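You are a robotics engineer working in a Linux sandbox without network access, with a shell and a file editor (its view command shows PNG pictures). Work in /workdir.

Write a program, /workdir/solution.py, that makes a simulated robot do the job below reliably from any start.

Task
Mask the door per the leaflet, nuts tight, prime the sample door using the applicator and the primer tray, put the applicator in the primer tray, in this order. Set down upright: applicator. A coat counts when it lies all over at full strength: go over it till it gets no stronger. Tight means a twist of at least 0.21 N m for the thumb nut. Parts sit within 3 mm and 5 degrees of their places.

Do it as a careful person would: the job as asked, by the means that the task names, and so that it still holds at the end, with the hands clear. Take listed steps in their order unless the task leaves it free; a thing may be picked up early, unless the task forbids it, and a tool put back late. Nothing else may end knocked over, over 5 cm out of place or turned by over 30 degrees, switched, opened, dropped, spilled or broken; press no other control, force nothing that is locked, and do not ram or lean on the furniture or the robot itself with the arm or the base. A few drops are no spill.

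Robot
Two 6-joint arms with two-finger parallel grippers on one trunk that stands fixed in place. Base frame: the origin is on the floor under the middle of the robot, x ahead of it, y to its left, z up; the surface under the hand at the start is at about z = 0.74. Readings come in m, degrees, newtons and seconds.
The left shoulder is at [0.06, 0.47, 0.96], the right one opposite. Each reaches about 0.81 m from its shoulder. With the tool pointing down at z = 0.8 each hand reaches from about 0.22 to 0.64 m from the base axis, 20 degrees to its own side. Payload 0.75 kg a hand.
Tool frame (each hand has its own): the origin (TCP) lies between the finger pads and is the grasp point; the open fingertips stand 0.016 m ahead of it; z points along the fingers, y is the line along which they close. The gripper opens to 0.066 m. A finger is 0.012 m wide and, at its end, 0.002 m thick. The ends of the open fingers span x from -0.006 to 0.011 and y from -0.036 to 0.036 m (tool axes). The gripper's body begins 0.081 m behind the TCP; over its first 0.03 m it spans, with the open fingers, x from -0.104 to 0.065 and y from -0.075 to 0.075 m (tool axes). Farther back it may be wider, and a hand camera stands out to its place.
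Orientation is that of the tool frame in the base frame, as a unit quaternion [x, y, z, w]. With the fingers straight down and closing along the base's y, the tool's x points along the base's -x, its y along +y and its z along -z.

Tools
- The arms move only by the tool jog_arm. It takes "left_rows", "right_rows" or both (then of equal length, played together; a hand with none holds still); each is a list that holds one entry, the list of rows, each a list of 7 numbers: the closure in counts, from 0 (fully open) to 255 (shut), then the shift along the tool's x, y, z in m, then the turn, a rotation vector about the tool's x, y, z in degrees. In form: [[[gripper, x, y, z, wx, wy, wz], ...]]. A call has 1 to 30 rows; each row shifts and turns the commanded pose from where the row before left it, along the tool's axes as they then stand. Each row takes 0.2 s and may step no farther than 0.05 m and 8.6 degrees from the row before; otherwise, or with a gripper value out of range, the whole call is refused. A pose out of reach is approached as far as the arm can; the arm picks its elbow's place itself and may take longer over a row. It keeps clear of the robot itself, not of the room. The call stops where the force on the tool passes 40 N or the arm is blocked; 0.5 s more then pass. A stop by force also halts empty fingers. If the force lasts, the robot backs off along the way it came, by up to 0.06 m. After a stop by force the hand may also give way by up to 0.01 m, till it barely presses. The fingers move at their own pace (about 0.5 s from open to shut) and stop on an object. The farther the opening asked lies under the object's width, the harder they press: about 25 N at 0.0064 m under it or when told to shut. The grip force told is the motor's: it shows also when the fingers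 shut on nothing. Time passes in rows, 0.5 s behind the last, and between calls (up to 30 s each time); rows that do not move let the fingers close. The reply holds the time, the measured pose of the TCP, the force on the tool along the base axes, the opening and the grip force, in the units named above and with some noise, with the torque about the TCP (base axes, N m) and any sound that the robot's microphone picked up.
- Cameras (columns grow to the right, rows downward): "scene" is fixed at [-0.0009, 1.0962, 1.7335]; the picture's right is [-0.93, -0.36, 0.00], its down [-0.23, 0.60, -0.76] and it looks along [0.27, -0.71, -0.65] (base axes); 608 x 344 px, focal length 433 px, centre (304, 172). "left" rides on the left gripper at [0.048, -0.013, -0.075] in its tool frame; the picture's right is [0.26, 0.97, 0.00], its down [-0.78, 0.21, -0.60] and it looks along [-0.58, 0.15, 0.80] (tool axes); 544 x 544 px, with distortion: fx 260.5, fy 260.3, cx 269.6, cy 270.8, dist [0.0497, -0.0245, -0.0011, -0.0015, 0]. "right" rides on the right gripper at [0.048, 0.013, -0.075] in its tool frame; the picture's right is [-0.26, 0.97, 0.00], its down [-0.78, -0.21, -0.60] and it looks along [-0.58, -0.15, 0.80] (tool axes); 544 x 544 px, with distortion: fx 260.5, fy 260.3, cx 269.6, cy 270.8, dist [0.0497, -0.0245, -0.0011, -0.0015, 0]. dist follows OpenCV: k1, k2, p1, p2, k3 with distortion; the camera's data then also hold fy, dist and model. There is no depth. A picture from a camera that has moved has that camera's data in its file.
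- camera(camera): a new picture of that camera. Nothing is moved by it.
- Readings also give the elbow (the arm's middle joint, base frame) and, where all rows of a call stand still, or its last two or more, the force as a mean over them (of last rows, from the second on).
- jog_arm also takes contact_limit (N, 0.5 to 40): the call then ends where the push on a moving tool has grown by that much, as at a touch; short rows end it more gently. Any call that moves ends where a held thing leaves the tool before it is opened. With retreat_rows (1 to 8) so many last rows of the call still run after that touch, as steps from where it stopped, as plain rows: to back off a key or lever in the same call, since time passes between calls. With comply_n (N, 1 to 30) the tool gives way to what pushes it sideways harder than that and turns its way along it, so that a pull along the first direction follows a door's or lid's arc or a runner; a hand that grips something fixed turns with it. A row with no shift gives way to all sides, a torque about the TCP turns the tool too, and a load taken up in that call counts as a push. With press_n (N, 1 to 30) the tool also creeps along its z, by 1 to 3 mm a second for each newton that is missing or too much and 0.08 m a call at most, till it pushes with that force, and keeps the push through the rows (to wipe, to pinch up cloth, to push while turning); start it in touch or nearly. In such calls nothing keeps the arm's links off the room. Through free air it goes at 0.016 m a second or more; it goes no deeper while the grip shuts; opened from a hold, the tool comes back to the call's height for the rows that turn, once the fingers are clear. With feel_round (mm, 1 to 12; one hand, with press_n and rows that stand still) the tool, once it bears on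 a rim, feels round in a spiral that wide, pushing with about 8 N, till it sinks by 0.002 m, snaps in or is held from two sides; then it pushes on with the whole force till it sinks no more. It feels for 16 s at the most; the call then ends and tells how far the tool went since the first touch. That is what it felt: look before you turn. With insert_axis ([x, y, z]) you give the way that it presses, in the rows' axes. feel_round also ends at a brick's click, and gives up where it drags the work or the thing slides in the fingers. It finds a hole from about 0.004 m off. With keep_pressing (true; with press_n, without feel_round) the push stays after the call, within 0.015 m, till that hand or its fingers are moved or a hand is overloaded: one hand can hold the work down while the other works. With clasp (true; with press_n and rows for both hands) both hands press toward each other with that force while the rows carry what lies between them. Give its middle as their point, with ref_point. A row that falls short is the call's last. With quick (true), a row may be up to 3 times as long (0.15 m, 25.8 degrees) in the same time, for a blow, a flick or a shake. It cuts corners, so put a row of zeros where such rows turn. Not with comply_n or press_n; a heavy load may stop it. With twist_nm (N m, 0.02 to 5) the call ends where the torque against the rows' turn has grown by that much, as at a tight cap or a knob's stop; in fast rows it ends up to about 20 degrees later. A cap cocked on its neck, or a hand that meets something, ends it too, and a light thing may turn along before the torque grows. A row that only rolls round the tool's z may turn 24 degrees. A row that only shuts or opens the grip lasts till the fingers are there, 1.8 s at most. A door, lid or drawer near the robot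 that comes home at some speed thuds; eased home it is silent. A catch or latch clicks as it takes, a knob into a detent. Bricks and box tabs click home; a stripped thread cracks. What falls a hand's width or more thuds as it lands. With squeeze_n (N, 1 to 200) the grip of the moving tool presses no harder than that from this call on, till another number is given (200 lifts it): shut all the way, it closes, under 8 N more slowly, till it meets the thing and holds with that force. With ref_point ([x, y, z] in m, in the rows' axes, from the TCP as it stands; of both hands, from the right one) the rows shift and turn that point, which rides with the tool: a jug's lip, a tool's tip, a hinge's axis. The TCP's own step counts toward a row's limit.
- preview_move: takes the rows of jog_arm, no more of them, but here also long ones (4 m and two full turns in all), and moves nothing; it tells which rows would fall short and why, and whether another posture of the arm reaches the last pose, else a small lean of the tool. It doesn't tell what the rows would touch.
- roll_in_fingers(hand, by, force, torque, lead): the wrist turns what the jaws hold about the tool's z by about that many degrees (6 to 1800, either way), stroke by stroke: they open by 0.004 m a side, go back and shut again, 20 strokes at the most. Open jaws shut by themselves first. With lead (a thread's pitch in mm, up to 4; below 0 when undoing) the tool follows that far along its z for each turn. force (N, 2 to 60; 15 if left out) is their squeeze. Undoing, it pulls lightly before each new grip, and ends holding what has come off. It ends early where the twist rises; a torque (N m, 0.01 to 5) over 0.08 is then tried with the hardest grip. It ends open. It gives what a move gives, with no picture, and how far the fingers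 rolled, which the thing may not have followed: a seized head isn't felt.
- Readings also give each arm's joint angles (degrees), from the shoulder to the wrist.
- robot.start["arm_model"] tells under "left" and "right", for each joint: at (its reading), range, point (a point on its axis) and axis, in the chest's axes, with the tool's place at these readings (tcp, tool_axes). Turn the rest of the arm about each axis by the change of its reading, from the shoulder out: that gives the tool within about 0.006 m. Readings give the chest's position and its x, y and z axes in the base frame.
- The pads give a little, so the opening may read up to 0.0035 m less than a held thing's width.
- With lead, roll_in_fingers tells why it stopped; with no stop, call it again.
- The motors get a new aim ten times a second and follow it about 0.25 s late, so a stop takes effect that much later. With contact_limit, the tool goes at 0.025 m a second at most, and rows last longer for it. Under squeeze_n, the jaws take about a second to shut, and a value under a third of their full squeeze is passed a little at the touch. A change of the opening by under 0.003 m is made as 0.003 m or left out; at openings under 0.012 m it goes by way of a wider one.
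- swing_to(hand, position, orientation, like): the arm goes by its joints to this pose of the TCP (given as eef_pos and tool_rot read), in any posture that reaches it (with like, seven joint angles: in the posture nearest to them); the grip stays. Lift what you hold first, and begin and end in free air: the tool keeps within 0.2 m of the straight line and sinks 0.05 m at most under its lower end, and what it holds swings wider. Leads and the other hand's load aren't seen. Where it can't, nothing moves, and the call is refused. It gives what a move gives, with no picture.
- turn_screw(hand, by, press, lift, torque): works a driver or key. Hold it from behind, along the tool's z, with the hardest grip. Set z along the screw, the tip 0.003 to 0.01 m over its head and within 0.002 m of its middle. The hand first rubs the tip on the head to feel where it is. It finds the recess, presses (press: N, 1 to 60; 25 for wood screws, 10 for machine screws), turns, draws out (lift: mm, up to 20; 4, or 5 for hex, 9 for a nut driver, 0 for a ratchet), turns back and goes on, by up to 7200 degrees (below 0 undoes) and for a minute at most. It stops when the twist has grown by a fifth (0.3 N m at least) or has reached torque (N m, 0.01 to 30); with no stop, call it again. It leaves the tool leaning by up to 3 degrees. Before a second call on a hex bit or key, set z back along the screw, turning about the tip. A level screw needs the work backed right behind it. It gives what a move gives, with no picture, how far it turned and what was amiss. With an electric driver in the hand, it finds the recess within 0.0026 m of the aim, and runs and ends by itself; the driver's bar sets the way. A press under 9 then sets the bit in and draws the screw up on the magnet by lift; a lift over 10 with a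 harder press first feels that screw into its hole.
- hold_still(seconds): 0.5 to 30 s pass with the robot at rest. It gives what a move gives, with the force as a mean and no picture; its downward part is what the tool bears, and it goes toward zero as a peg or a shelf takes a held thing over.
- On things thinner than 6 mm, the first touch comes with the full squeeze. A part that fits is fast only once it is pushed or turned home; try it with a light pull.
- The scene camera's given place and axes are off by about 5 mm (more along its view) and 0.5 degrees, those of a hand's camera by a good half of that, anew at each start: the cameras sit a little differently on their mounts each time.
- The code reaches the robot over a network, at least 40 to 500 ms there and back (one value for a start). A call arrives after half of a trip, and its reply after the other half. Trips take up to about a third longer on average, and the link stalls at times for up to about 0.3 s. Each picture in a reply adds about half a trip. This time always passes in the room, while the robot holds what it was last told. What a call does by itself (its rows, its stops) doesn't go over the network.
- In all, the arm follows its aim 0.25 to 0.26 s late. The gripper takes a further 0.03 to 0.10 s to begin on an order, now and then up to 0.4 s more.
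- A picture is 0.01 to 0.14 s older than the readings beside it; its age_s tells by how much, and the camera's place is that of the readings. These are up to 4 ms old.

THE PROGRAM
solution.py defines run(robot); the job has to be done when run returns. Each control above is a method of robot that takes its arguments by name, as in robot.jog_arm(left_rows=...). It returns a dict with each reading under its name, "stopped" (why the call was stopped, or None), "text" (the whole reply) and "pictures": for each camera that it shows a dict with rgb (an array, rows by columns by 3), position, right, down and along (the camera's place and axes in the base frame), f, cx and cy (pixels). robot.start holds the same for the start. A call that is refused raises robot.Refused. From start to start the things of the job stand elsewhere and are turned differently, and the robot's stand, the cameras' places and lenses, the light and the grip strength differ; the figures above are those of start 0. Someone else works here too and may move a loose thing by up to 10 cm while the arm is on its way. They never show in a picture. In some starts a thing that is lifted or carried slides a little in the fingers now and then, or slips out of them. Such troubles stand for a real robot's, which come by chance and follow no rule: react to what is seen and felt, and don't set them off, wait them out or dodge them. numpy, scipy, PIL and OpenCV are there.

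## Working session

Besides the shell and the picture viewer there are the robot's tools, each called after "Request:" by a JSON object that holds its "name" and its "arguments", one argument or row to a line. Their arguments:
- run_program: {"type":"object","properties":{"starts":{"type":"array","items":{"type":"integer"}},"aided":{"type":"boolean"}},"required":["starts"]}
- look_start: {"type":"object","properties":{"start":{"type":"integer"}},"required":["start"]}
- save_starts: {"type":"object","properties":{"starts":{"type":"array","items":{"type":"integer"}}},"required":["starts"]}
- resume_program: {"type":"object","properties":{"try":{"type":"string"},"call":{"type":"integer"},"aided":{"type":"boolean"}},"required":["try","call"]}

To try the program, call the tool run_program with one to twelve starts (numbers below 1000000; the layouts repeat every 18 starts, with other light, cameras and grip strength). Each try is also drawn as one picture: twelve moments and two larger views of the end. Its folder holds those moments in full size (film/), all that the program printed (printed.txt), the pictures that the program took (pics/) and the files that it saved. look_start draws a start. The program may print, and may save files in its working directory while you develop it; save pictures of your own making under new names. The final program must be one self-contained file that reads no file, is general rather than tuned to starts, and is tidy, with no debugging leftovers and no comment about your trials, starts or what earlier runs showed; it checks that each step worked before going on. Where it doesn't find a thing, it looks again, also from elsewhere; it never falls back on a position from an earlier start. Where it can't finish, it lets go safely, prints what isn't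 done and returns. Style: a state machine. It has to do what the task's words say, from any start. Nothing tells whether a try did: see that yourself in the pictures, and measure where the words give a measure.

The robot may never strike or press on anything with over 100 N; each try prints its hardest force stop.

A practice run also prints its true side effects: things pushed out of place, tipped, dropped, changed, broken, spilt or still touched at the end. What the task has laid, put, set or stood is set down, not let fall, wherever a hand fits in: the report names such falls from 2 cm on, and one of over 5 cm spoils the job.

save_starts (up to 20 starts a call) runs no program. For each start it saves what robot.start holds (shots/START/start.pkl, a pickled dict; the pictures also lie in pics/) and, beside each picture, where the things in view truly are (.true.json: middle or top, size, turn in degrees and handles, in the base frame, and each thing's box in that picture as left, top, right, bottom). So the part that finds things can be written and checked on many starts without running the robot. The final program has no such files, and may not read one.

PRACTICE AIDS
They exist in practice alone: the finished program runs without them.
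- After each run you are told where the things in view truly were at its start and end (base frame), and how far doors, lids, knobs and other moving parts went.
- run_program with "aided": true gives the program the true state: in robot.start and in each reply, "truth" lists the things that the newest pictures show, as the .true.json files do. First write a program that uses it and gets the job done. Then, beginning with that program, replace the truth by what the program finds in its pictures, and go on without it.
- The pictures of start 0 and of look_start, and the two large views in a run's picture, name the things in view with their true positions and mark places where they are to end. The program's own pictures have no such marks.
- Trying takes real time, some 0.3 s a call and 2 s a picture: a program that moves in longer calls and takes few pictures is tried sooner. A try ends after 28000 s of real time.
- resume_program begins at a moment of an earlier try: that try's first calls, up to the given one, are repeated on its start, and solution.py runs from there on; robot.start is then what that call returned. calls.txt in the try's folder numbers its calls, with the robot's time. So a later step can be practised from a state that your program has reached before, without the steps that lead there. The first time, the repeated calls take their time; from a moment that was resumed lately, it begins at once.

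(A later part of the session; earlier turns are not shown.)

Request:
{"name": "run_program", "arguments": {
  "starts": [114,115,116,117,118,119,120,121,122,123,124,125]
}}

```text
start 114: the program ran to its end; ended at 1132 s after 451 calls; force stops 0; side effects: none; picture: runs/037_start114/film.png
truly, at the start (base frame, m): end shield middle [0.433, 0.186, 0.75], turned -90.0 degrees; side shield middle [0.416, 0.311, 0.751], turned -164.0 degrees; end shield middle [0.489, -0.215, 0.75], turned -92.0 degrees; side shield middle [0.457, 0.487, 0.751], turned -23.0 degrees; thumb nut middle [0.275, -0.035, 0.754], turned -79.0 degrees; thumb nut middle [0.319, -0.178, 0.754], turned 54.0 degrees; applicator middle [0.372, -0.415, 0.769], turned 8.0 degrees; sample door middle [0.445, -0.02, 0.761], turned -90.0 degrees; primer tray middle [0.742, -0.313, 0.749], turned -95.0 degrees; mask tray top [0.742, -0.313, 0.744], turned -95.0 degrees; leaflet middle [0.71, 0.089, 0.873], turned -81.0 degrees
truly, at the end (base frame, m): end shield middle [0.445, 0.08, 0.781], turned -90.0 degrees; side shield middle [0.528, -0.021, 0.781], turned -90.0 degrees; end shield middle [0.444, -0.12, 0.781], turned -90.0 degrees; side shield middle [0.362, -0.021, 0.781], turned 90.0 degrees; thumb nut middle [0.337, -0.02, 0.79], turned -103.0 degrees; thumb nut middle [0.553, -0.02, 0.79], turned -68.0 degrees; applicator middle [0.744, -0.313, 0.779], turned -79.0 degrees; sample door middle [0.445, -0.02, 0.761], turned -90.0 degrees; primer tray middle [0.742, -0.313, 0.749], turned -95.0 degrees; mask tray top [0.742, -0.313, 0.744], turned -95.0 degrees
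the far thumb nut is down and resists with 0.22 N m
the near thumb nut is down and resists with 0.28 N m

start 115: the program ran to its end; ended at 1369 s after 523 calls; force stops 0; side effects: none; picture: runs/037_start115/film.png
truly, at the start (base frame, m): end shield middle [0.482, 0.262, 0.75], turned -91.0 degrees; side shield middle [0.49, 0.371, 0.751], turned -5.0 degrees; end shield middle [0.44, -0.104, 0.75], turned -90.0 degrees; side shield middle [0.498, 0.532, 0.751], turned -8.0 degrees; thumb nut middle [0.372, -0.303, 0.754], turned -108.0 degrees; thumb nut middle [0.313, -0.275, 0.754], turned 54.0 degrees; applicator middle [0.452, -0.185, 0.769], turned -6.0 degrees; sample door middle [0.445, 0.08, 0.761], turned -90.0 degrees; primer tray middle [0.551, -0.314, 0.749], turned -115.0 degrees; mask tray top [0.551, -0.314, 0.744], turned -115.0 degrees
truly, at the end (base frame, m): end shield middle [0.445, 0.18, 0.781], turned -90.0 degrees; side shield middle [0.362, 0.079, 0.781], turned 90.0 degrees; end shield middle [0.445, -0.02, 0.781], turned -90.0 degrees; side shield middle [0.528, 0.08, 0.781], turned -90.0 degrees; thumb nut middle [0.553, 0.08, 0.79], turned 30.0 degrees; thumb nut middle [0.337, 0.08, 0.79], turned -62.0 degrees; applicator middle [0.555, -0.313, 0.779], turned 81.0 degrees; sample door middle [0.445, 0.08, 0.761], turned -90.0 degrees; primer tray middle [0.551, -0.314, 0.749], turned -115.0 degrees; mask tray top [0.551, -0.314, 0.744], turned -115.0 degrees
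mount: the side shield is not where it was
the far thumb nut is down and resists with 0.24 N m
the near thumb nut is down and resists with 0.36 N m

start 116: the program ran to its end; ended at 1551 s after 565 calls; force stops 2, the hardest at 40 N; side effects: none; picture: runs/037_start116/film.png
truly, at the start (base frame, m): end shield middle [0.58, 0.229, 0.75], turned -92.0 degrees; side shield middle [0.443, 0.337, 0.751], turned 8.0 degrees; end shield middle [0.478, -0.176, 0.75], turned -82.0 degrees; side shield middle [0.514, 0.522, 0.751], turned -176.0 degrees; thumb nut middle [0.404, -0.412, 0.754], turned -160.0 degrees; thumb nut middle [0.462, -0.271, 0.754], turned -46.0 degrees; applicator middle [0.497, -0.4, 0.769], turned -87.0 degrees; sample door middle [0.495, 0.03, 0.761], turned -90.0 degrees; primer tray middle [0.655, -0.4, 0.749], turned 41.0 degrees; mask tray top [0.655, -0.4, 0.744], turned 41.0 degrees
truly, at the end (base frame, m): end shield middle [0.494, 0.131, 0.781], turned -90.0 degrees; side shield middle [0.579, 0.029, 0.781], turned -90.0 degrees; end shield middle [0.496, -0.07, 0.781], turned -90.0 degrees; side shield middle [0.412, 0.029, 0.781], turned 90.0 degrees; thumb nut middle [0.387, 0.03, 0.79], turned -28.0 degrees; thumb nut middle [0.603, 0.03, 0.79], turned 4.0 degrees; applicator middle [0.66, -0.397, 0.779], turned -139.0 degrees; sample door middle [0.495, 0.03, 0.761], turned -90.0 degrees; primer tray middle [0.655, -0.4, 0.749], turned 41.0 degrees; mask tray top [0.655, -0.4, 0.744], turned 41.0 degrees
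mount: the end shield is not where it was
the far thumb nut is down and resists with 0.31 N m
the near thumb nut is down and resists with 0.27 N m

start 117: the program ran to its end; ended at 1530 s after 632 calls; force stops 1, the hardest at 40 N; side effects: none; picture: runs/037_start117/film.png
truly, at the start (base frame, m): end shield middle [0.472, 0.288, 0.75], turned -107.0 degrees; side shield middle [0.558, 0.403, 0.751], turned 0.0 degrees; end shield middle [0.294, -0.251, 0.75], turned -179.0 degrees; side shield middle [0.456, 0.522, 0.751], turned 1.0 degrees; thumb nut middle [0.373, -0.22, 0.754], turned 160.0 degrees; thumb nut middle [0.429, -0.242, 0.754], turned -79.0 degrees; applicator middle [0.394, -0.119, 0.769], turned 72.0 degrees; sample door middle [0.445, 0.08, 0.761], turned -90.0 degrees; primer tray middle [0.536, -0.306, 0.749], turned 73.0 degrees; mask tray top [0.536, -0.306, 0.744], turned 73.0 degrees; leaflet middle [0.751, 0.02, 0.873], turned -85.0 degrees
truly, at the end (base frame, m): end shield middle [0.445, 0.179, 0.781], turned -90.0 degrees; side shield middle [0.529, 0.079, 0.781], turned -90.0 degrees; end shield middle [0.445, -0.02, 0.781], turned -90.0 degrees; side shield middle [0.362, 0.079, 0.781], turned 90.0 degrees; thumb nut middle [0.337, 0.08, 0.79], turned 37.0 degrees; thumb nut middle [0.553, 0.08, 0.79], turned -177.0 degrees; applicator middle [0.54, -0.303, 0.779], turned 88.0 degrees; sample door middle [0.445, 0.08, 0.761], turned -90.0 degrees; primer tray middle [0.536, -0.306, 0.749], turned 73.0 degrees; mask tray top [0.536, -0.306, 0.744], turned 73.0 degrees
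mount: the side shield is not where it was
the far thumb nut is down and resists with 0.19 N m
the far thumb nut is down and resists with 0.24 N m
the near thumb nut is down and resists with 0.39 N m

start 118: the program ran to its end; ended at 1408 s after 519 calls; force stops 0; side effects: none; picture: runs/037_start118/film.png
truly, at the start (base frame, m): end shield middle [0.384, 0.291, 0.75], turned -90.0 degrees; side shield middle [0.465, 0.384, 0.751], turned -1.0 degrees; end shield middle [0.422, -0.128, 0.75], turned -89.0 degrees; side shield middle [0.457, 0.526, 0.751], turned -22.0 degrees; thumb nut middle [0.31, -0.056, 0.754], turned 17.0 degrees; thumb nut middle [0.6, -0.228, 0.754], turned -94.0 degrees; applicator middle [0.318, -0.241, 0.769], turned 140.0 degrees; sample door middle [0.445, 0.08, 0.761], turned -90.0 degrees; primer tray middle [0.508, -0.232, 0.749], turned 93.0 degrees; mask tray top [0.508, -0.232, 0.744], turned 93.0 degrees
truly, at the end (base frame, m): end shield middle [0.445, 0.18, 0.781], turned -90.0 degrees; side shield middle [0.528, 0.081, 0.781], turned -90.0 degrees; end shield middle [0.446, -0.02, 0.781], turned -90.0 degrees; side shield middle [0.362, 0.079, 0.781], turned 90.0 degrees; thumb nut middle [0.553, 0.08, 0.79], turned 58.0 degrees; thumb nut middle [0.337, 0.08, 0.79], turned -126.0 degrees; applicator middle [0.512, -0.229, 0.779], turned 93.0 degrees; sample door middle [0.445, 0.08, 0.761], turned -90.0 degrees; primer tray middle [0.508, -0.232, 0.749], turned 93.0 degrees; mask tray top [0.508, -0.232, 0.744], turned 93.0 degrees
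the far thumb nut is down and resists with 0.21 N m
the near thumb nut is down and resists with 0.21 N m

start 119: the program ran to its end; ended at 1560 s after 623 calls; force stops 0; side effects: none; picture: runs/037_start119/film.png
truly, at the start (base frame, m): end shield middle [0.5, 0.224, 0.75], turned -97.0 degrees; side shield middle [0.552, 0.328, 0.751], turned 2.0 degrees; end shield middle [0.461, -0.17, 0.75], turned -101.0 degrees; side shield middle [0.584, 0.53, 0.751], turned -2.0 degrees; thumb nut middle [0.603, -0.262, 0.754], turned 112.0 degrees; thumb nut middle [0.607, -0.382, 0.754], turned 3.0 degrees; applicator middle [0.362, -0.284, 0.769], turned -123.0 degrees; sample door middle [0.495, 0.03, 0.761], turned -90.0 degrees; primer tray middle [0.489, -0.316, 0.749], turned 88.0 degrees; mask tray top [0.489, -0.316, 0.744], turned 88.0 degrees
truly, at the end (base frame, m): side shield middle [0.578, 0.03, 0.781], turned -90.0 degrees; end shield middle [0.494, -0.071, 0.781], turned -90.0 degrees; side shield middle [0.412, 0.029, 0.781], turned 90.0 degrees; thumb nut middle [0.387, 0.03, 0.79], turned 81.0 degrees; thumb nut middle [0.603, 0.03, 0.79], turned -58.0 degrees; applicator middle [0.493, -0.314, 0.779], turned 103.0 degrees; sample door middle [0.495, 0.029, 0.761], turned -90.0 degrees; primer tray middle [0.489, -0.316, 0.749], turned 88.0 degrees; mask tray top [0.489, -0.316, 0.744], turned 88.0 degrees
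mount: the fingers have missed the side shield
the far thumb nut is down and resists with 0.22 N m
the near thumb nut is down and resists with 0.25 N m
wipe: the applicator is not where it was

start 120: the program ran to its end; ended at 1267 s after 485 calls; force stops 0; side effects: none; picture: runs/037_start120/film.png
truly, at the start (base frame, m): end shield middle [0.459, 0.318, 0.75], turned -94.0 degrees; side shield middle [0.477, 0.415, 0.751], turned 4.0 degrees; end shield middle [0.448, -0.094, 0.75], turned -90.0 degrees; side shield middle [0.496, 0.605, 0.751], turned 50.0 degrees; thumb nut middle [0.274, 0.035, 0.754], turned -19.0 degrees; thumb nut middle [0.327, -0.023, 0.754], turned -165.0 degrees; applicator middle [0.352, -0.206, 0.769], turned 38.0 degrees; sample door middle [0.445, 0.13, 0.761], turned -90.0 degrees; primer tray middle [0.431, -0.313, 0.749], turned 91.0 degrees; mask tray top [0.431, -0.313, 0.744], turned 91.0 degrees; leaflet middle [0.736, 0.041, 0.873], turned -86.0 degrees
truly, at the end (base frame, m): end shield middle [0.445, 0.23, 0.781], turned -90.0 degrees; side shield middle [0.362, 0.129, 0.781], turned 90.0 degrees; end shield middle [0.444, 0.03, 0.781], turned -90.0 degrees; side shield middle [0.528, 0.13, 0.781], turned -90.0 degrees; thumb nut middle [0.553, 0.13, 0.79], turned 57.0 degrees; thumb nut middle [0.337, 0.13, 0.79], turned 127.0 degrees; applicator middle [0.433, -0.312, 0.779], turned 105.0 degrees; sample door middle [0.445, 0.13, 0.761], turned -90.0 degrees; primer tray middle [0.432, -0.313, 0.749], turned 91.0 degrees; mask tray top [0.432, -0.313, 0.744], turned 91.0 degrees
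mount: the end shield is not where it was
the far thumb nut is down and resists with 0.27 N m
the near thumb nut is down and resists with 0.38 N m

start 121: the program ran to its end; ended at 1581 s after 671 calls; force stops 1, the hardest at 40 N; side effects: none; picture: runs/037_start121/film.png
truly, at the start (base frame, m): end shield middle [0.434, 0.273, 0.75], turned 81.0 degrees; side shield middle [0.414, 0.38, 0.751], turned -2.0 degrees; end shield middle [0.428, -0.134, 0.75], turned -96.0 degrees; side shield middle [0.403, 0.553, 0.751], turned -34.0 degrees; thumb nut middle [0.27, -0.325, 0.754], turned 170.0 degrees; thumb nut middle [0.534, -0.212, 0.754], turned -130.0 degrees; applicator middle [0.544, -0.316, 0.769], turned 135.0 degrees; sample door middle [0.445, 0.08, 0.761], turned -90.0 degrees; primer tray middle [0.407, -0.361, 0.749], turned 106.0 degrees; mask tray top [0.407, -0.361, 0.744], turned 106.0 degrees; leaflet middle [0.715, 0.092, 0.873], turned -81.0 degrees
truly, at the end (base frame, m): end shield middle [0.445, 0.179, 0.781], turned 90.0 degrees; side shield middle [0.362, 0.079, 0.781], turned 90.0 degrees; end shield middle [0.445, -0.02, 0.781], turned -90.0 degrees; side shield middle [0.529, 0.08, 0.781], turned -90.0 degrees; thumb nut middle [0.337, 0.08, 0.79], turned 33.0 degrees; thumb nut middle [0.553, 0.08, 0.79], turned -113.0 degrees; applicator middle [0.409, -0.36, 0.779], turned -43.0 degrees; sample door middle [0.445, 0.08, 0.761], turned -90.0 degrees; primer tray middle [0.407, -0.361, 0.749], turned 106.0 degrees; mask tray top [0.407, -0.361, 0.744], turned 106.0 degrees
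the far thumb nut is down and resists with 0.20 N m
the far thumb nut is down and resists with 0.02 N m
the near thumb nut is down and resists with 0.23 N m
not confirmed: that the far thumb nut is tight

start 122: the program ran to its end; ended at 1425 s after 504 calls; force stops 0; side effects: none; picture: runs/037_start122/film.png
truly, at the start (base frame, m): end shield middle [0.415, 0.31, 0.75], turned -88.0 degrees; side shield middle [0.423, 0.408, 0.751], turned 2.0 degrees; end shield middle [0.506, -0.124, 0.75], turned -92.0 degrees; side shield middle [0.476, 0.595, 0.751], turned -57.0 degrees; thumb nut middle [0.467, -0.269, 0.754], turned 73.0 degrees; thumb nut middle [0.472, -0.359, 0.754], turned 159.0 degrees; applicator middle [0.309, -0.162, 0.769], turned -87.0 degrees; sample door middle [0.445, 0.13, 0.761], turned -90.0 degrees; primer tray middle [0.625, -0.27, 0.749], turned -79.0 degrees; mask tray top [0.625, -0.27, 0.744], turned -79.0 degrees
truly, at the end (base frame, m): end shield middle [0.445, 0.231, 0.781], turned -90.0 degrees; side shield middle [0.362, 0.129, 0.781], turned 90.0 degrees; end shield middle [0.445, 0.03, 0.781], turned -90.0 degrees; side shield middle [0.529, 0.13, 0.781], turned -90.0 degrees; thumb nut middle [0.553, 0.13, 0.79], turned 53.0 degrees; thumb nut middle [0.337, 0.13, 0.79], turned 25.0 degrees; applicator middle [0.63, -0.268, 0.779], turned 162.0 degrees; sample door middle [0.445, 0.13, 0.761], turned -90.0 degrees; primer tray middle [0.625, -0.27, 0.749], turned -79.0 degrees; mask tray top [0.625, -0.27, 0.744], turned -79.0 degrees
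the far thumb nut is down and resists with 0.28 N m
the near thumb nut is down and resists with 0.23 N m

start 123: the program ran to its end; ended at 1265 s after 463 calls; force stops 1, the hardest at 40 N; side effects: none; picture: runs/037_start123/film.png
truly, at the start (base frame, m): end shield middle [0.401, 0.278, 0.75], turned -89.0 degrees; side shield middle [0.367, 0.363, 0.751], turned -2.0 degrees; end shield middle [0.424, -0.203, 0.75], turned 2.0 degrees; side shield middle [0.456, 0.532, 0.751], turned 21.0 degrees; thumb nut middle [0.32, -0.265, 0.754], turned -144.0 degrees; thumb nut middle [0.344, -0.195, 0.754], turned -19.0 degrees; applicator middle [0.32, -0.406, 0.769], turned 94.0 degrees; sample door middle [0.395, 0.08, 0.761], turned -90.0 degrees; primer tray middle [0.552, -0.225, 0.749], turned 170.0 degrees; mask tray top [0.552, -0.225, 0.744], turned 170.0 degrees; leaflet middle [0.735, -0.009, 0.873], turned -90.0 degrees
truly, at the end (base frame, m): end shield middle [0.395, 0.179, 0.781], turned -90.0 degrees; side shield middle [0.312, 0.079, 0.781], turned 90.0 degrees; end shield middle [0.396, -0.019, 0.781], turned 90.0 degrees; side shield middle [0.479, 0.08, 0.781], turned -90.0 degrees; thumb nut middle [0.287, 0.08, 0.79], turned 53.0 degrees; thumb nut middle [0.503, 0.08, 0.79], turned 14.0 degrees; applicator middle [0.553, -0.224, 0.779], turned -100.0 degrees; sample door middle [0.395, 0.08, 0.761], turned -90.0 degrees; primer tray middle [0.552, -0.225, 0.749], turned 170.0 degrees; mask tray top [0.552, -0.225, 0.744], turned 170.0 degrees
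mount: the end shield is not where it was
the far thumb nut is down and resists with 0.32 N m
the near thumb nut is down and resists with 0.30 N m

start 124: the program ran to its end; ended at 1352 s after 555 calls; force stops 0; side effects: none; picture: runs/037_start124/film.png
truly, at the start (base frame, m): end shield middle [0.378, 0.206, 0.75], turned 97.0 degrees; side shield middle [0.426, 0.313, 0.751], turned 4.0 degrees; end shield middle [0.425, -0.162, 0.75], turned -84.0 degrees; side shield middle [0.392, 0.498, 0.751], turned 47.0 degrees; thumb nut middle [0.388, -0.273, 0.754], turned 26.0 degrees; thumb nut middle [0.348, -0.398, 0.754], turned 167.0 degrees; applicator middle [0.24, -0.158, 0.769], turned -26.0 degrees; sample door middle [0.395, 0.03, 0.761], turned -90.0 degrees; primer tray middle [0.499, -0.289, 0.749], turned -117.0 degrees; mask tray top [0.499, -0.289, 0.744], turned -117.0 degrees; leaflet middle [0.694, 0.044, 0.873], turned -96.0 degrees
truly, at the end (base frame, m): end shield middle [0.395, 0.129, 0.781], turned 90.0 degrees; side shield middle [0.479, 0.029, 0.781], turned -90.0 degrees; end shield middle [0.394, -0.069, 0.781], turned -90.0 degrees; side shield middle [0.312, 0.029, 0.781], turned 90.0 degrees; thumb nut middle [0.503, 0.03, 0.79], turned 94.0 degrees; thumb nut middle [0.287, 0.03, 0.79], turned 59.0 degrees; applicator middle [0.499, -0.287, 0.779], turned -88.0 degrees; sample door middle [0.395, 0.03, 0.761], turned -90.0 degrees; primer tray middle [0.499, -0.289, 0.749], turned -117.0 degrees; mask tray top [0.499, -0.289, 0.744], turned -117.0 degrees
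mount: the left arm was stopped: stopped in row 5 (left hand): the held thing left the tool; the commanded pose is now the measured one
mount: the left arm was stopped: stopped in row 10 (left hand): the held thing left the tool; the commanded pose is now the measured one
mount: the side shield is not where it was
the far thumb nut is down and resists with 0.22 N m
the near thumb nut is down and resists with 0.23 N m

start 125: the program ran to its end; ended at 1478 s after 573 calls; force stops 0; side effects: none; picture: runs/037_start125/film.png
truly, at the start (base frame, m): end shield middle [0.516, 0.278, 0.75], turned -94.0 degrees; side shield middle [0.471, 0.368, 0.751], turned 2.0 degrees; end shield middle [0.49, -0.115, 0.75], turned -93.0 degrees; side shield middle [0.476, 0.553, 0.751], turned -54.0 degrees; thumb nut middle [0.302, 0.048, 0.754], turned -104.0 degrees; applicator middle [0.325, -0.203, 0.769], turned 77.0 degrees; sample door middle [0.495, 0.08, 0.761], turned -90.0 degrees; primer tray middle [0.625, -0.232, 0.749], turned -90.0 degrees; mask tray top [0.625, -0.232, 0.744], turned -90.0 degrees
truly, at the end (base frame, m): end shield middle [0.494, 0.18, 0.781], turned -90.0 degrees; side shield middle [0.412, 0.08, 0.781], turned 90.0 degrees; end shield middle [0.494, -0.02, 0.781], turned -90.0 degrees; side shield middle [0.579, 0.08, 0.781], turned -90.0 degrees; thumb nut middle [0.603, 0.08, 0.79], turned -84.0 degrees; thumb nut middle [0.387, 0.08, 0.79], turned -59.0 degrees; applicator middle [0.629, -0.23, 0.779], turned 165.0 degrees; sample door middle [0.495, 0.08, 0.761], turned -90.0 degrees; primer tray middle [0.625, -0.232, 0.749], turned -90.0 degrees; mask tray top [0.625, -0.232, 0.744], turned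 -90.0 degrees
the far thumb nut is down and resists with 0.25 N m
the near thumb nut is down and resists with 0.23 N m
```

```bash
cd /workdir; sed -n '/== TIGHTEN/,/== DIP/p' runs/037_start121/out.txt | cut -c1-170; grep -H -B4 -A3 'STOP.*force' runs/037_start1{16,17,23}/out.txt | cut -c14-220
```

```text
 218 == TIGHTEN real 494 cpu 49 sim 482
 218   strokes left 35 26 -104
 221   height True d 0.166 z 44.0->44.1 48 1.00 -1.00 [ 0.55 -0.3 ]
 226   stroke z 44.4 42 0.84 -1.00 turn 69 drift [ 0.66 -0.09  0.06] twist -0.212 w 0.027
 229   stroke z 44.5 37 0.76 -1.00 turn 93 drift [ 0.38  0.15 -0.15] twist -0.123 w 0.027
 232   stroke z 44.3 43 0.86 -1.00 turn 124 drift [-0.19  0.89 -0.25] twist -0.076 w 0.026
 236   stroke z 43.6 42 0.84 -1.00 turn 130 drift [-1.26 -2.21  0.14] twist -0.069 w 0.026
 240   stroke z 42.9 46 0.92 -1.00 turn 129 drift [ 1.31  1.19 -0.14] twist 0.078 w 0.027
 243   stroke z 42.6 41 0.84 -1.00 turn 129 drift [ 1.51  1.13 -0.61] twist 0.032 w 0.026
 248   stroke z 42.1 47 0.96 -1.00 turn 130 drift [ 0.79  2.19 -0.64] twist -0.052 w 0.026
 252   stroke z 41.8 43 0.88 -1.00 turn 130 drift [-0.36  0.35 -0.22] twist -0.0 w 0.027
 256   stroke z 41.2 47 0.96 -1.00 turn 129 drift [ 0.16  1.   -0.37] twist 0.024 w 0.027
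 259   stroke z 40.7 47 0.94 -1.00 turn 129 drift [ 0.05 -1.46 -0.59] twist 0.087 w 0.026
 262   stroke z 40.4 45 0.92 -1.00 turn 129 drift [-0.41 -0.56 -0.59] twist -0.004 w 0.027
 265   stroke z 40.0 46 0.94 -1.00 turn 130 drift [ 0.96  0.95 -0.67] twist -0.045 w 0.027
 269   stroke z 39.3 47 0.96 -1.00 turn 130 drift [-0.43  0.24 -0.36] twist 0.011 w 0.026
 273   unsettled [ 0.94  0.22  0.98  0.16 -0.32 -0.06]
 275   stroke z 39.1 46 0.94 -1.00 turn 130 drift [-1.07 -1.36 -0.02] twist 0.011 w 0.027
 279   stroke z 38.5 45 0.92 -1.00 turn 130 drift [ 0.37 -0.32 -0.1 ] twist 0.081 w 0.027
 282   stroke z 38.1 47 0.94 -1.00 turn 129 drift [ 1.59  1.46 -0.5 ] twist 0.024 w 0.026
 285   stroke z 37.4 45 0.90 -1.00 turn 114 drift [ 1.22  1.21 -0.46] twist -0.083 w 0.026
 289   stroke z 37.6 39 0.78 -1.00 turn 38 drift [-0.13 -0.64 -0.05] twist -0.167 w 0.027
 292   stroke z 37.5 39 0.78 -1.00 turn 62 drift [-0.58  1.26 -0.3 ] twist -0.038 w 0.026
 295   stroke z 37.3 39 0.78 -1.00 turn 44 drift [-0.83 -1.1   0.11] twist -0.014 w 0.026
 298   stroke z 36.9 39 0.78 -1.00 turn 38 drift [-1.08  0.25 -0.27] twist -0.049 w 0.027
 301   stroke z 37.2 40 0.80 -1.00 turn 49 drift [-1.06  0.1   0.04] twist 0.206 w 0.026
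 304   stroke z 36.9 38 0.76 -1.00 turn 43 drift [-0.12 -0.8   0.06] twist -0.04 w 0.026
 307   stroke z 37.1 38 0.76 -1.00 turn 37 drift [-0.7   0.97  0.03] twist -0.047 w 0.027
 310   stroke z 37.0 38 0.76 -1.00 turn 49 drift [ 0.19 -1.78  0.47] twist 0.269 w 0.026
 313   stroke z 37.1 38 0.76 -1.00 turn 43 drift [-2.08 -0.02  0.35] twist -0.068 w 0.027
 316   stroke z 36.9 41 0.82 -1.00 turn 37 drift [ 0.03  0.38 -0.16] twist -0.015 w 0.027
 319   stroke z 37.2 38 0.76 -1.00 turn 49 drift [-0.88 -0.27 -0.36] twist 0.227 w 0.026
 322   stroke z 37.1 39 0.78 -1.00 turn 43 drift [-0.1  -0.98  0.36] twist 0.016 w 0.027
 325   stroke z 37.1 39 0.78 -1.00 turn 37 drift [-0.76 -1.54 -0.85] twist -0.034 w 0.027
 328   stroke z 37.1 38 0.76 -1.00 turn 49 drift [ 0.32 -0.93  0.27] twist 0.175 w 0.026
 331   stroke z 37.3 37 0.74 -1.00 turn 43 drift [-0.49 -0.12  0.32] twist -0.033 w 0.027
 334   stroke z 37.3 38 0.76 -1.00 turn 37 drift [ 0.48  0.36 -0.16] twist -0.011 w 0.027
 337   stroke z 37.2 36 0.72 -1.00 turn 49 drift [0.86 0.24 0.46] twist 0.123 w 0.026
 340   stroke z 37.1 37 0.74 -1.00 turn 43 drift [ 0.84 -1.12  0.47] twist 0.015 w 0.027
 343   stroke z 37.2 38 0.76 -1.00 turn 37 drift [-0.1  -0.42 -0.4 ] twist -0.027 w 0.027
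 347   stroke z 37.1 38 0.76 -1.00 turn 50 drift [ 0.47 -0.33 -0.48] twist 0.119 w 0.026
 351   stroke z 37.2 39 0.78 -1.00 turn 43 drift [-0.42  0.47  0.4 ] twist 0.046 w 0.027
 354   stroke z 37.2 38 0.76 -1.00 turn 37 drift [ 0.65 -0.79 -0.16] twist 0.059 w 0.027
 357   stroke z 37.0 39 0.78 -1.00 turn 49 drift [ 0.54 -0.39  0.25] twist 0.167 w 0.026
 360   stroke z 36.9 38 0.76 -1.00 turn 43 drift [ 0.56 -1.28  0.46] twist -0.071 w 0.027
 363   stroke z 37.4 37 0.74 -1.00 turn 37 drift [-0.42  0.21  0.15] twist 0.024 w 0.027
 366   stroke z 37.2 37 0.74 -1.00 turn 49 drift [-0.73  0.04  0.2 ] twist 0.077 w 0.026
 369   stroke z 37.2 36 0.72 -1.00 turn 44 drift [-0.89  0.29  0.33] twist -0.009 w 0.027
 373   stroke z 37.3 37 0.74 -1.00 turn 37 drift [-0.73  0.58  0.04] twist 0.071 w 0.027
 376   stroke z 37.2 38 0.76 -1.00 turn 49 drift [ 1.04 -0.27  0.45] twist 0.035 w 0.026
 378 !! the far thumb nut is down and resists with 0.20 N m
 378 == TIGHTEN real 831 cpu 61 sim 881
 378   strokes left 35 26 -104
 380   height True d 0.166 z 37.0->36.5 47 0.98 -1.00 [ 0.62 -0.45]
 385   stroke z 37.2 36 0.72 -1.00 turn 49 drift [-0.67 -0.22  0.39] twist 0.071 w 0.026
 389   stroke z 37.1 39 0.78 -1.00 turn 43 drift [-0.82 -0.38  0.54] twist -0.028 w 0.027
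 392   stroke z 37.1 41 0.82 -1.00 turn 38 drift [ 0.49 -1.05  0.08] twist 0.013 w 0.027
 395   stroke z 36.9 38 0.76 -1.00 turn 49 drift [-0.76 -1.36  0.09] twist 0.091 w 0.026
 398   stroke z 37.1 38 0.76 -1.00 turn 43 drift [-0.15 -1.7   0.21] twist 0.012 w 0.027
 401   stroke z 37.2 39 0.78 -1.00 turn 37 drift [-0.33 -0.73 -0.11] twist 0.048 w 0.027
 404   stroke z 37.1 39 0.78 -1.00 turn 50 drift [-0.91  0.29  0.19] twist 0.023 w 0.026
 407   stroke z 37.3 38 0.76 -1.00 turn 43 drift [-1.15 -0.95  0.06] twist -0.049 w 0.027
 410   stroke z 36.9 38 0.76 -1.00 turn 37 drift [ 0.58 -1.5   0.43] twist 0.059 w 0.027
 413   stroke z 37.2 36 0.72 -1.00 turn 50 drift [-0.86 -1.12  0.59] twist -0.041 w 0.026
 416   stroke z 37.2 37 0.74 -1.00 turn 44 drift [ 0.06 -1.15  0.05] twist 0.036 w 0.027
 419   stroke z 37.0 37 0.74 -1.00 turn 38 drift [-0.01 -0.92  0.26] twist 0.045 w 0.027
 422   stroke z 36.9 39 0.78 -1.00 turn 49 drift [-1.27  0.33 -0.27] twist -0.105 w 0.026
 425   stroke z 36.9 37 0.74 -1.00 turn 43 drift [-0.5  -0.82  0.03] twist 0.045 w 0.027
 428   stroke z 36.9 37 0.74 -1.00 turn 37 drift [-0.75 -0.27  0.16] twist 0.055 w 0.027
 431   stroke z 37.3 39 0.78 -1.00 turn 49 drift [ 1.46 -0.74  0.72] twist -0.034 w 0.026
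 434   stroke z 37.1 38 0.76 -1.00 turn 43 drift [ 0.12 -0.08  0.08] twist -0.049 w 0.027
 437   stroke z 37.1 37 0.74 -1.00 turn 37 drift [-0.01  0.48 -0.33] twist 0.07 w 0.027
 440   stroke z 37.2 39 0.78 -1.00 turn 50 drift [-0.18 -0.64 -0.19] twist -0.115 w 0.026
 443   stroke z 37.2 37 0.74 -1.00 turn 44 drift [-0.08 -1.94  0.36] twist 0.021 w 0.027
 446   stroke z 37.4 38 0.76 -1.00 turn 37 drift [-0.24 -0.71 -0.02] twist 0.118 w 0.027
 449   stroke z 37.2 41 0.82 -1.00 turn 50 drift [ 0.26 -1.31  0.02] twist -0.065 w 0.026
 452   stroke z 37.1 39 0.78 -1.00 turn 43 drift [ 0.02 -2.54  0.07] twist 0.025 w 0.027
 455   stroke z 37.2 39 0.78 -1.00 turn 37 drift [ 1.17 -1.78 -0.21] twist 0.13 w 0.027
 458   stroke z 37.2 39 0.78 -1.00 turn 49 drift [ 0.25  0.39 -0.21] twist -0.027 w 0.026
 461   stroke z 37.1 39 0.78 -1.00 turn 43 drift [ 0.72 -0.73  0.19] twist 0.02 w 0.027
 464   stroke z 37.3 38 0.76 -1.00 turn 37 drift [ 0.86 -0.38 -0.12] twist 0.122 w 0.027
 467   stroke z 37.1 38 0.78 -1.00 turn 49 drift [ 0.81 -0.02 -0.33] twist -0.103 w 0.026
 470   stroke z 37.1 39 0.78 -1.00 turn 43 drift [ 0.32 -0.64 -0.33] twist 0.039 w 0.027
 473   stroke z 37.4 38 0.76 -1.00 turn 37 drift [ 0.7  -0.45 -0.14] twist 0.046 w 0.027
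 478   stroke z 37.0 39 0.78 -1.00 turn 51 drift [-0.33  0.1  -0.31] twist -0.066 w 0.027
 481   stroke z 37.2 39 0.78 -1.00 turn 43 drift [ 0.05 -0.22  0.19] twist 0.035 w 0.027
 484   stroke z 37.0 37 0.74 -1.00 turn 37 drift [-0.63  0.1  -0.27] twist 0.079 w 0.027
 488   stroke z 37.1 42 0.84 -1.00 turn 49 drift [-0.64  0.25  0.  ] twist -0.074 w 0.027
 491   stroke z 37.2 38 0.76 -1.00 turn 43 drift [-0.01  0.16  0.46] twist 0.078 w 0.027
 493 !! the far thumb nut is down and resists with 0.02 N m
 493 == TIGHTEN real 1062 cpu 68 sim 1113
 493   strokes left 0 50 -160
 495   height True d 0.177 z 44.0->44.5 38 0.97 -1.00 [0.01 0.12]
 499   stroke z 44.3 37 0.88 -1.00 turn 70 drift [ 0.38  0.59 -0.26] twist -0.02 w 0.026
 502   stroke z 43.7 38 0.90 -1.00 turn 93 drift [-0.46 -0.03 -0.27] twist 0.019 w 0.026
 507   stroke z 44.1 39 0.91 -1.00 turn 124 drift [-0.88 -1.06 -0.1 ] twist 0.081 w 0.027
 510   stroke z 42.7 37 0.88 -1.00 turn 166 drift [-0.12  1.01 -0.58] twist 0.042 w 0.027
 514   stroke z 42.4 38 0.93 -1.00 turn -150 drift [-0.63  1.16 -1.19] twist 0.077 w 0.027
 519   stroke z 41.7 39 0.89 -1.00 turn -150 drift [ 0.49 -0.33 -0.55] twist 0.08 w 0.027
 523   stroke z 40.9 38 0.90 -1.00 turn -150 drift [-2.24 -1.14 -0.71] twist 0.05 w 0.027
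 527   stroke z 40.2 38 0.88 -1.00 turn -150 drift [-1.42 -1.18 -0.7 ] twist 0.021 w 0.027
 531   stroke z 39.5 37 0.90 -1.00 turn -150 drift [-0.93  0.42 -0.8 ] twist 0.011 w 0.027
 535   stroke z 38.6 38 0.93 -1.00 turn -150 drift [-1.6   0.76 -1.08] twist 0.012 w 0.027
 540   stroke z 38.2 37 0.84 -1.00 turn -175 drift [ 0.42  1.41 -1.09] twist 0.062 w 0.026
 543   stroke z 37.3 37 0.88 -1.00 turn 85 drift [-1.44 -0.57 -0.35] twist 0.088 w 0.027
 546   stroke z 37.2 38 0.88 -1.00 turn 38 drift [-0.35 -0.14 -0.17] twist 0.061 w 0.026
 549   stroke z 36.9 37 0.86 -1.00 turn 49 drift [-0.44  0.31 -0.51] twist 0.078 w 0.026
 552   stroke z 37.0 39 0.89 -1.00 turn 44 drift [-0.51 -0.36  0.1 ] twist 0.031 w 0.026
 555   stroke z 36.8 40 0.93 -1.00 turn 37 drift [-0.36 -0.13 -0.07] twist 0.06 w 0.027
 558   stroke z 36.5 38 0.86 -1.00 turn 48 drift [-0.17 -0.79  0.39] twist 0.299 w 0.027
 562   stroke z 36.5 38 0.90 -1.00 turn 42 drift [0.78 0.69 0.02] twist 0.27 w 0.026
 565   stroke z 36.5 38 0.88 -1.00 turn 38 drift [-0.4   0.29 -0.58] twist 0.1 w 0.026
 568   stroke z 36.5 40 0.93 -1.00 turn 48 drift [ 1.37 -1.79  0.08] twist 0.38 w 0.027
 570 !! the near thumb nut is down and resists with 0.23 N m
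 570 == DIP real 1220 cpu 76 sim 1338
t116/out.txt- 200   hold [-0.33 -0.44  0.24  0.09 -0.66 -0.17] True 33 0.89 -1.00 w 0.027 at [ -33.24 -303.14   29.34]
t116/out.txt- 200   miss [ 0.95 -0.03  1.21  0.06  0.74  0.01] grip 32.9
t116/out.txt- 203   hold [ 0.35 -0.05 -0.11 -0.07  1.47  0.03] True 32 0.86 -1.00 w 0.027 at [107.26  -2.2   69.87]
t116/out.txt- 205   hold [-0.03 -0.05  0.13  0.02  0.13 -0.1 ] True 31 0.84 -1.00 w 0.027 at [110.66  -1.31  54.83]
t116/out.txt: 209 STOP stopped in row 10 (right hand): the force on the tool passed its limit at 40 N (the readings are from after the stop); the command [[-2.9, -2.5, -1.0]]
t116/out.txt- 210   hold [ 0.24  0.15 -0.2  -0.15  0.29  0.13] True 32 0.86 -1.00 w 0.026 at [108.78  -0.35  44.55]
t116/out.txt: 211 STOP stopped in row 6 (right hand): the force on the tool passed its limit at 40 N (the readings are from after the stop); the commande [[-2.6, -1.6, -1.7]]
t116/out.txt- 212   hold [-0.02 -0.02  0.19 -0.12  1.05  0.09] True 29 0.78 -1.00 w 0.026 at [108.89  -0.37  44.56]
t116/out.txt- 212   release at [108.89  -0.37  44.56]
t116/out.txt- 216   sits True [ 1.71  0.74 -0.1 ] 46 0.90 -1.00

t117/out.txt- 204   miss [ 0.63 -0.14  0.5   0.47  2.35 -0.56] grip 32.9
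t117/out.txt- 207   hold [ 0.46  0.04  0.19 -0.3   3.22  0.29] True 32 0.89 -1.00 w 0.027 at [107.59   0.29  68.47]
t117/out.txt- 209   hold [-0.08  0.05 -0.01 -0.1  -1.04  0.07] True 32 0.86 -1.00 w 0.027 at [106.97   0.2   53.3 ]
t117/out.txt- 213   unsettled [-0.14 -1.53 -2.51  0.85 -0.41  2.41]
t117/out.txt: 214 STOP stopped in row 18 (right hand): the force on the tool passed its limit at 40 N (the readings are from after the stop); the command [[3.7, 4.0, 1.3]]
t117/out.txt- 215   hold [-0.08  0.05  0.53 -0.2   0.89  0.18] True 30 0.81 -1.00 w 0.026 at [108.95   0.25  44.75]
t117/out.txt- 217   hold [ 0.27 -0.   -0.2  -0.13  1.5   0.11] True 28 0.78 -1.00 w 0.026 at [109.42   0.82  44.77]
t117/out.txt- 217   release at [109.42   0.82  44.77]

t123/out.txt- 201   hold [ 0.19 -1.15  0.48 -0.02  0.29 -0.01] True 33 0.89 -1.00 w 0.026 at [ -52.1  -278.31   29.12]
t123/out.txt- 201   miss [0.8  0.06 0.01 0.08 0.08 0.02] grip 33.0
t123/out.txt- 203   hold [ 0.93  0.02  0.6  -0.11 -0.64  0.07] True 33 0.89 -1.00 w 0.026 at [107.2   -0.54  67.  ]
t123/out.txt- 205   hold [ 0.01 -0.01 -0.04  0.   -0.08 -0.02] True 33 0.89 -1.00 w 0.026 at [107.67  -2.    51.82]
t123/out.txt: 207 STOP stopped in row 10 (right hand): the force on the tool passed its limit at 40 N (the readings are from after the stop); the command [[0.6, -0.5, -1.1]]
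t123/out.txt- 208   hold [ 0.08  0.11  0.27 -0.22  0.97  0.19] True 33 0.89 -1.00 w 0.026 at [109.3    0.25  44.67]
t123/out.txt- 210   hold [ 0.05  0.04 -0.1  -0.08 -0.11  0.06] True 33 0.89 -1.00 w 0.026 at [109.03   0.23  45.04]
t123/out.txt- 210   release at [109.03   0.23  45.04]
```

```bash
cd /workdir; grep -B12 -A12 '!! mount: the fingers\|!! wipe' runs/037_start119/out.txt | cut -c1-200; grep -h -A4 coat runs/037_*/out.txt | tr -d '[]' | awk '/coat/{if(n)print m; n=$1; m=-1; next} /^--/{next} {for(i=1;i<=NF;i++) if($i!="nan" && $i+0>m) m=$i+0} END{print m}' | tr '\n' ' '; grep -c 'height False' runs/037*/out.txt
```

```text
  97   hold [ 0.13 -0.19 -0.61  0.   -0.08 -0.01] True 58 0.83 -1.00 w 0.013 at [ -32.79 -200.03   29.64]
  97   miss [-1.26  0.24  1.31 -0.01  0.28 -0.22] grip 33.0
  99   hold [ 0.5   0.02 -0.23  0.06 -0.06 -0.02] True 58 0.87 -1.00 w 0.013 at [  -1.66 -102.55   63.17]
 101   hold [-0.11  0.01  0.08  0.01  0.04 -0.01] True 58 0.89 -1.00 w 0.013 at [  -0.11 -102.26   48.03]
 104   hold [-0.54  0.02  0.2  -0.03 -0.02 -0.02] True 58 0.92 -1.00 w 0.013 at [   0.72 -100.62   38.82]
 106   hold [ 0.34 -0.   -0.13  0.04  0.4   0.05] True 56 0.79 -1.00 w 0.013 at [   0.28 -101.11   31.24]
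 106   release at [   0.28 -101.11   31.24]
 110   sits True [ 0.08 -0.69  0.84  0.08 -0.88  0.1 ] 138 0.93 -1.00
 110 == MOUNT real 282 cpu 36 sim 251
 110 take side shield left lean 0 head 180 at [ 58.08 299.35  -2.67] -178
 113   check side shield [-2.24  0.46  2.63 -0.43  0.6  -0.  ] 123 0.86 0.86
 115   check side shield [ 0.17 -0.26 -0.09 -0.21  0.22  0.03] 94 0.91 0.91
 119 !! mount: the fingers have missed the side shield
 119 == RECOVER real 295 cpu 37 sim 274
 121 == SURVEY real 298 cpu 37 sim 280
 146   locate side shield  12 cpu 3 88 501 -2 t1 n635 q0.85 | 57 298 -1 t0 n750 q0.80
 146   locate primer tray  11 cpu 2 -4 -346 -2 t2 n627 q0.58 | -11 -344 1 t3 n453 q0.37
 146   locate applicator  3 cpu 0 -132 -314 0 t0 n124 q0.85
 146   locate thumb nut  18 cpu 2 108 -292 0 t0 n131 q0.89 | 112 -411 0 t0 n163 q0.83
 146 stock complete True side  88 501 -2 -1 tilt 1 | side  57 298 -1 2 tilt 0 | prime -4 -346 -2 87 tilt 2 | appli -132 -314 0 57 tilt 0 | thumb 108 -292 0 0 tilt 0 | thumb 112 -411 0 0 tilt 0
 146 == MOUNT real 340 cpu 49 sim 316
 146 take side shield left lean -42 head 180 at [ 57.19 298.89  -1.76] 2
 150   check side shield [-0.3   0.48  1.43 -0.64  0.22 -0.05] 183 0.96 0.96
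 152   check side shield [-0.07 -0.18 -0.07 -0.    0.02 -0.02] 100 1.00 1.00
 156   hold [-0.79  0.72 -0.02  0.24  0.04  0.31] True 85 0.97 -1.00 w 0.013 at [ 54.39 298.79  25.11]
--
 507   hold [ 0.03  0.06  0.03 -0.04  0.06 -0.04] True 24 0.89 -1.00 w 0.023 at [  -6.55 -347.33   24.14]
 507   check primer tray [ 0.91 -0.28 -1.02 -0.1  -0.18  0.8 ] 68 0.46 0.46
 511   hold [0.41 0.44 0.12 0.17 0.6  0.32] True 18 0.60 -1.00 w 0.023 at [  -8.04 -346.24   42.52]
 511 == WIPE real 1125 cpu 82 sim 1282
 513   hold [-0.05  0.17 -0.23 -1.73 -0.05 -0.52] True 23 0.79 -1.00 w 0.023 at [-19.   -39.34  54.03]
 515   hold [-0.07  0.12 -0.01 -0.01 -0.07 -0.16] True 24 0.83 -1.00 w 0.023 at [-18.55 -36.85  37.81]
 515 set_down [-18. -38.  24.] -90
 516   release at [-17.51 -37.19  23.87]
 519   check applicator [ 0.4   0.46  0.62  0.23 -0.59  0.7 ] 77 0.99 0.95
 519 take applicator left lean 49 head 0 at [-17.1  -36.74  24.62] -89
 522   check applicator [ 0.87 -0.47  0.44 -0.09  0.    0.36] 36 0.62 0.54
 524   check applicator GONE 23 0.34 0.30
 524 !! wipe: the applicator is not where it was
 524 == RECOVER real 1153 cpu 85 sim 1319
 526 == SURVEY real 1156 cpu 85 sim 1326
 551   locate primer tray  11 cpu 1 -6 -345 -1 t1 n693 q0.59 | -12 -344 2 t3 n532 q0.39
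 551   locate applicator  3 cpu 0 -16 -37 24 t0 n195 q0.93
 551 stock complete True prime -6 -345 -1 87 tilt 1 | appli -16 -37 24 -89 tilt 0
 551 == WIPE real 1192 cpu 91 sim 1362
 551 take applicator left lean 49 head 0 at [-16.16 -37.2   24.83] -90
 554   check applicator [-0.12 -0.4   0.33 -0.03  0.02  0.44] 33 0.57 0.50
 556   check applicator [-0.38 -1.02 -0.74 -0.03 -0.28 -1.05] 25 0.36 0.32
 560   hold [ 1.83  0.69 -0.17  0.32  3.   -0.64] True 30 0.38 -1.00 w 0.023 at [-18.56 -35.63  48.07]
 560   miss [-1.35 -0.5   3.98  1.06 -2.92  0.19] grip 33.3
 562   hold [-0.03  0.05 -0.18  0.13  0.04 -0.18] True 36 0.47 -1.00 w 0.023 at [-2.3   2.24 52.28]
0.11 0.12 0.09 0.1 0 0.04 0.09 0.09 0.08 0.07 0.08 0.07 0.08 0.08 0.08 0.08 0.07 0.06 0.06 0.03 0.1 0.1 0.1 0.1 0.1 0 0.09 runs/037_start114/out.txt:0
runs/037_start115/out.txt:0
runs/037_start116/out.txt:0
runs/037_start117/out.txt:0
runs/037_start118/out.txt:0
runs/037_start119/out.txt:0
runs/037_start120/out.txt:0
runs/037_start121/out.txt:0
runs/037_start122/out.txt:0
runs/037_start123/out.txt:0
runs/037_start124/out.txt:0
runs/037_start125/out.txt:0
```

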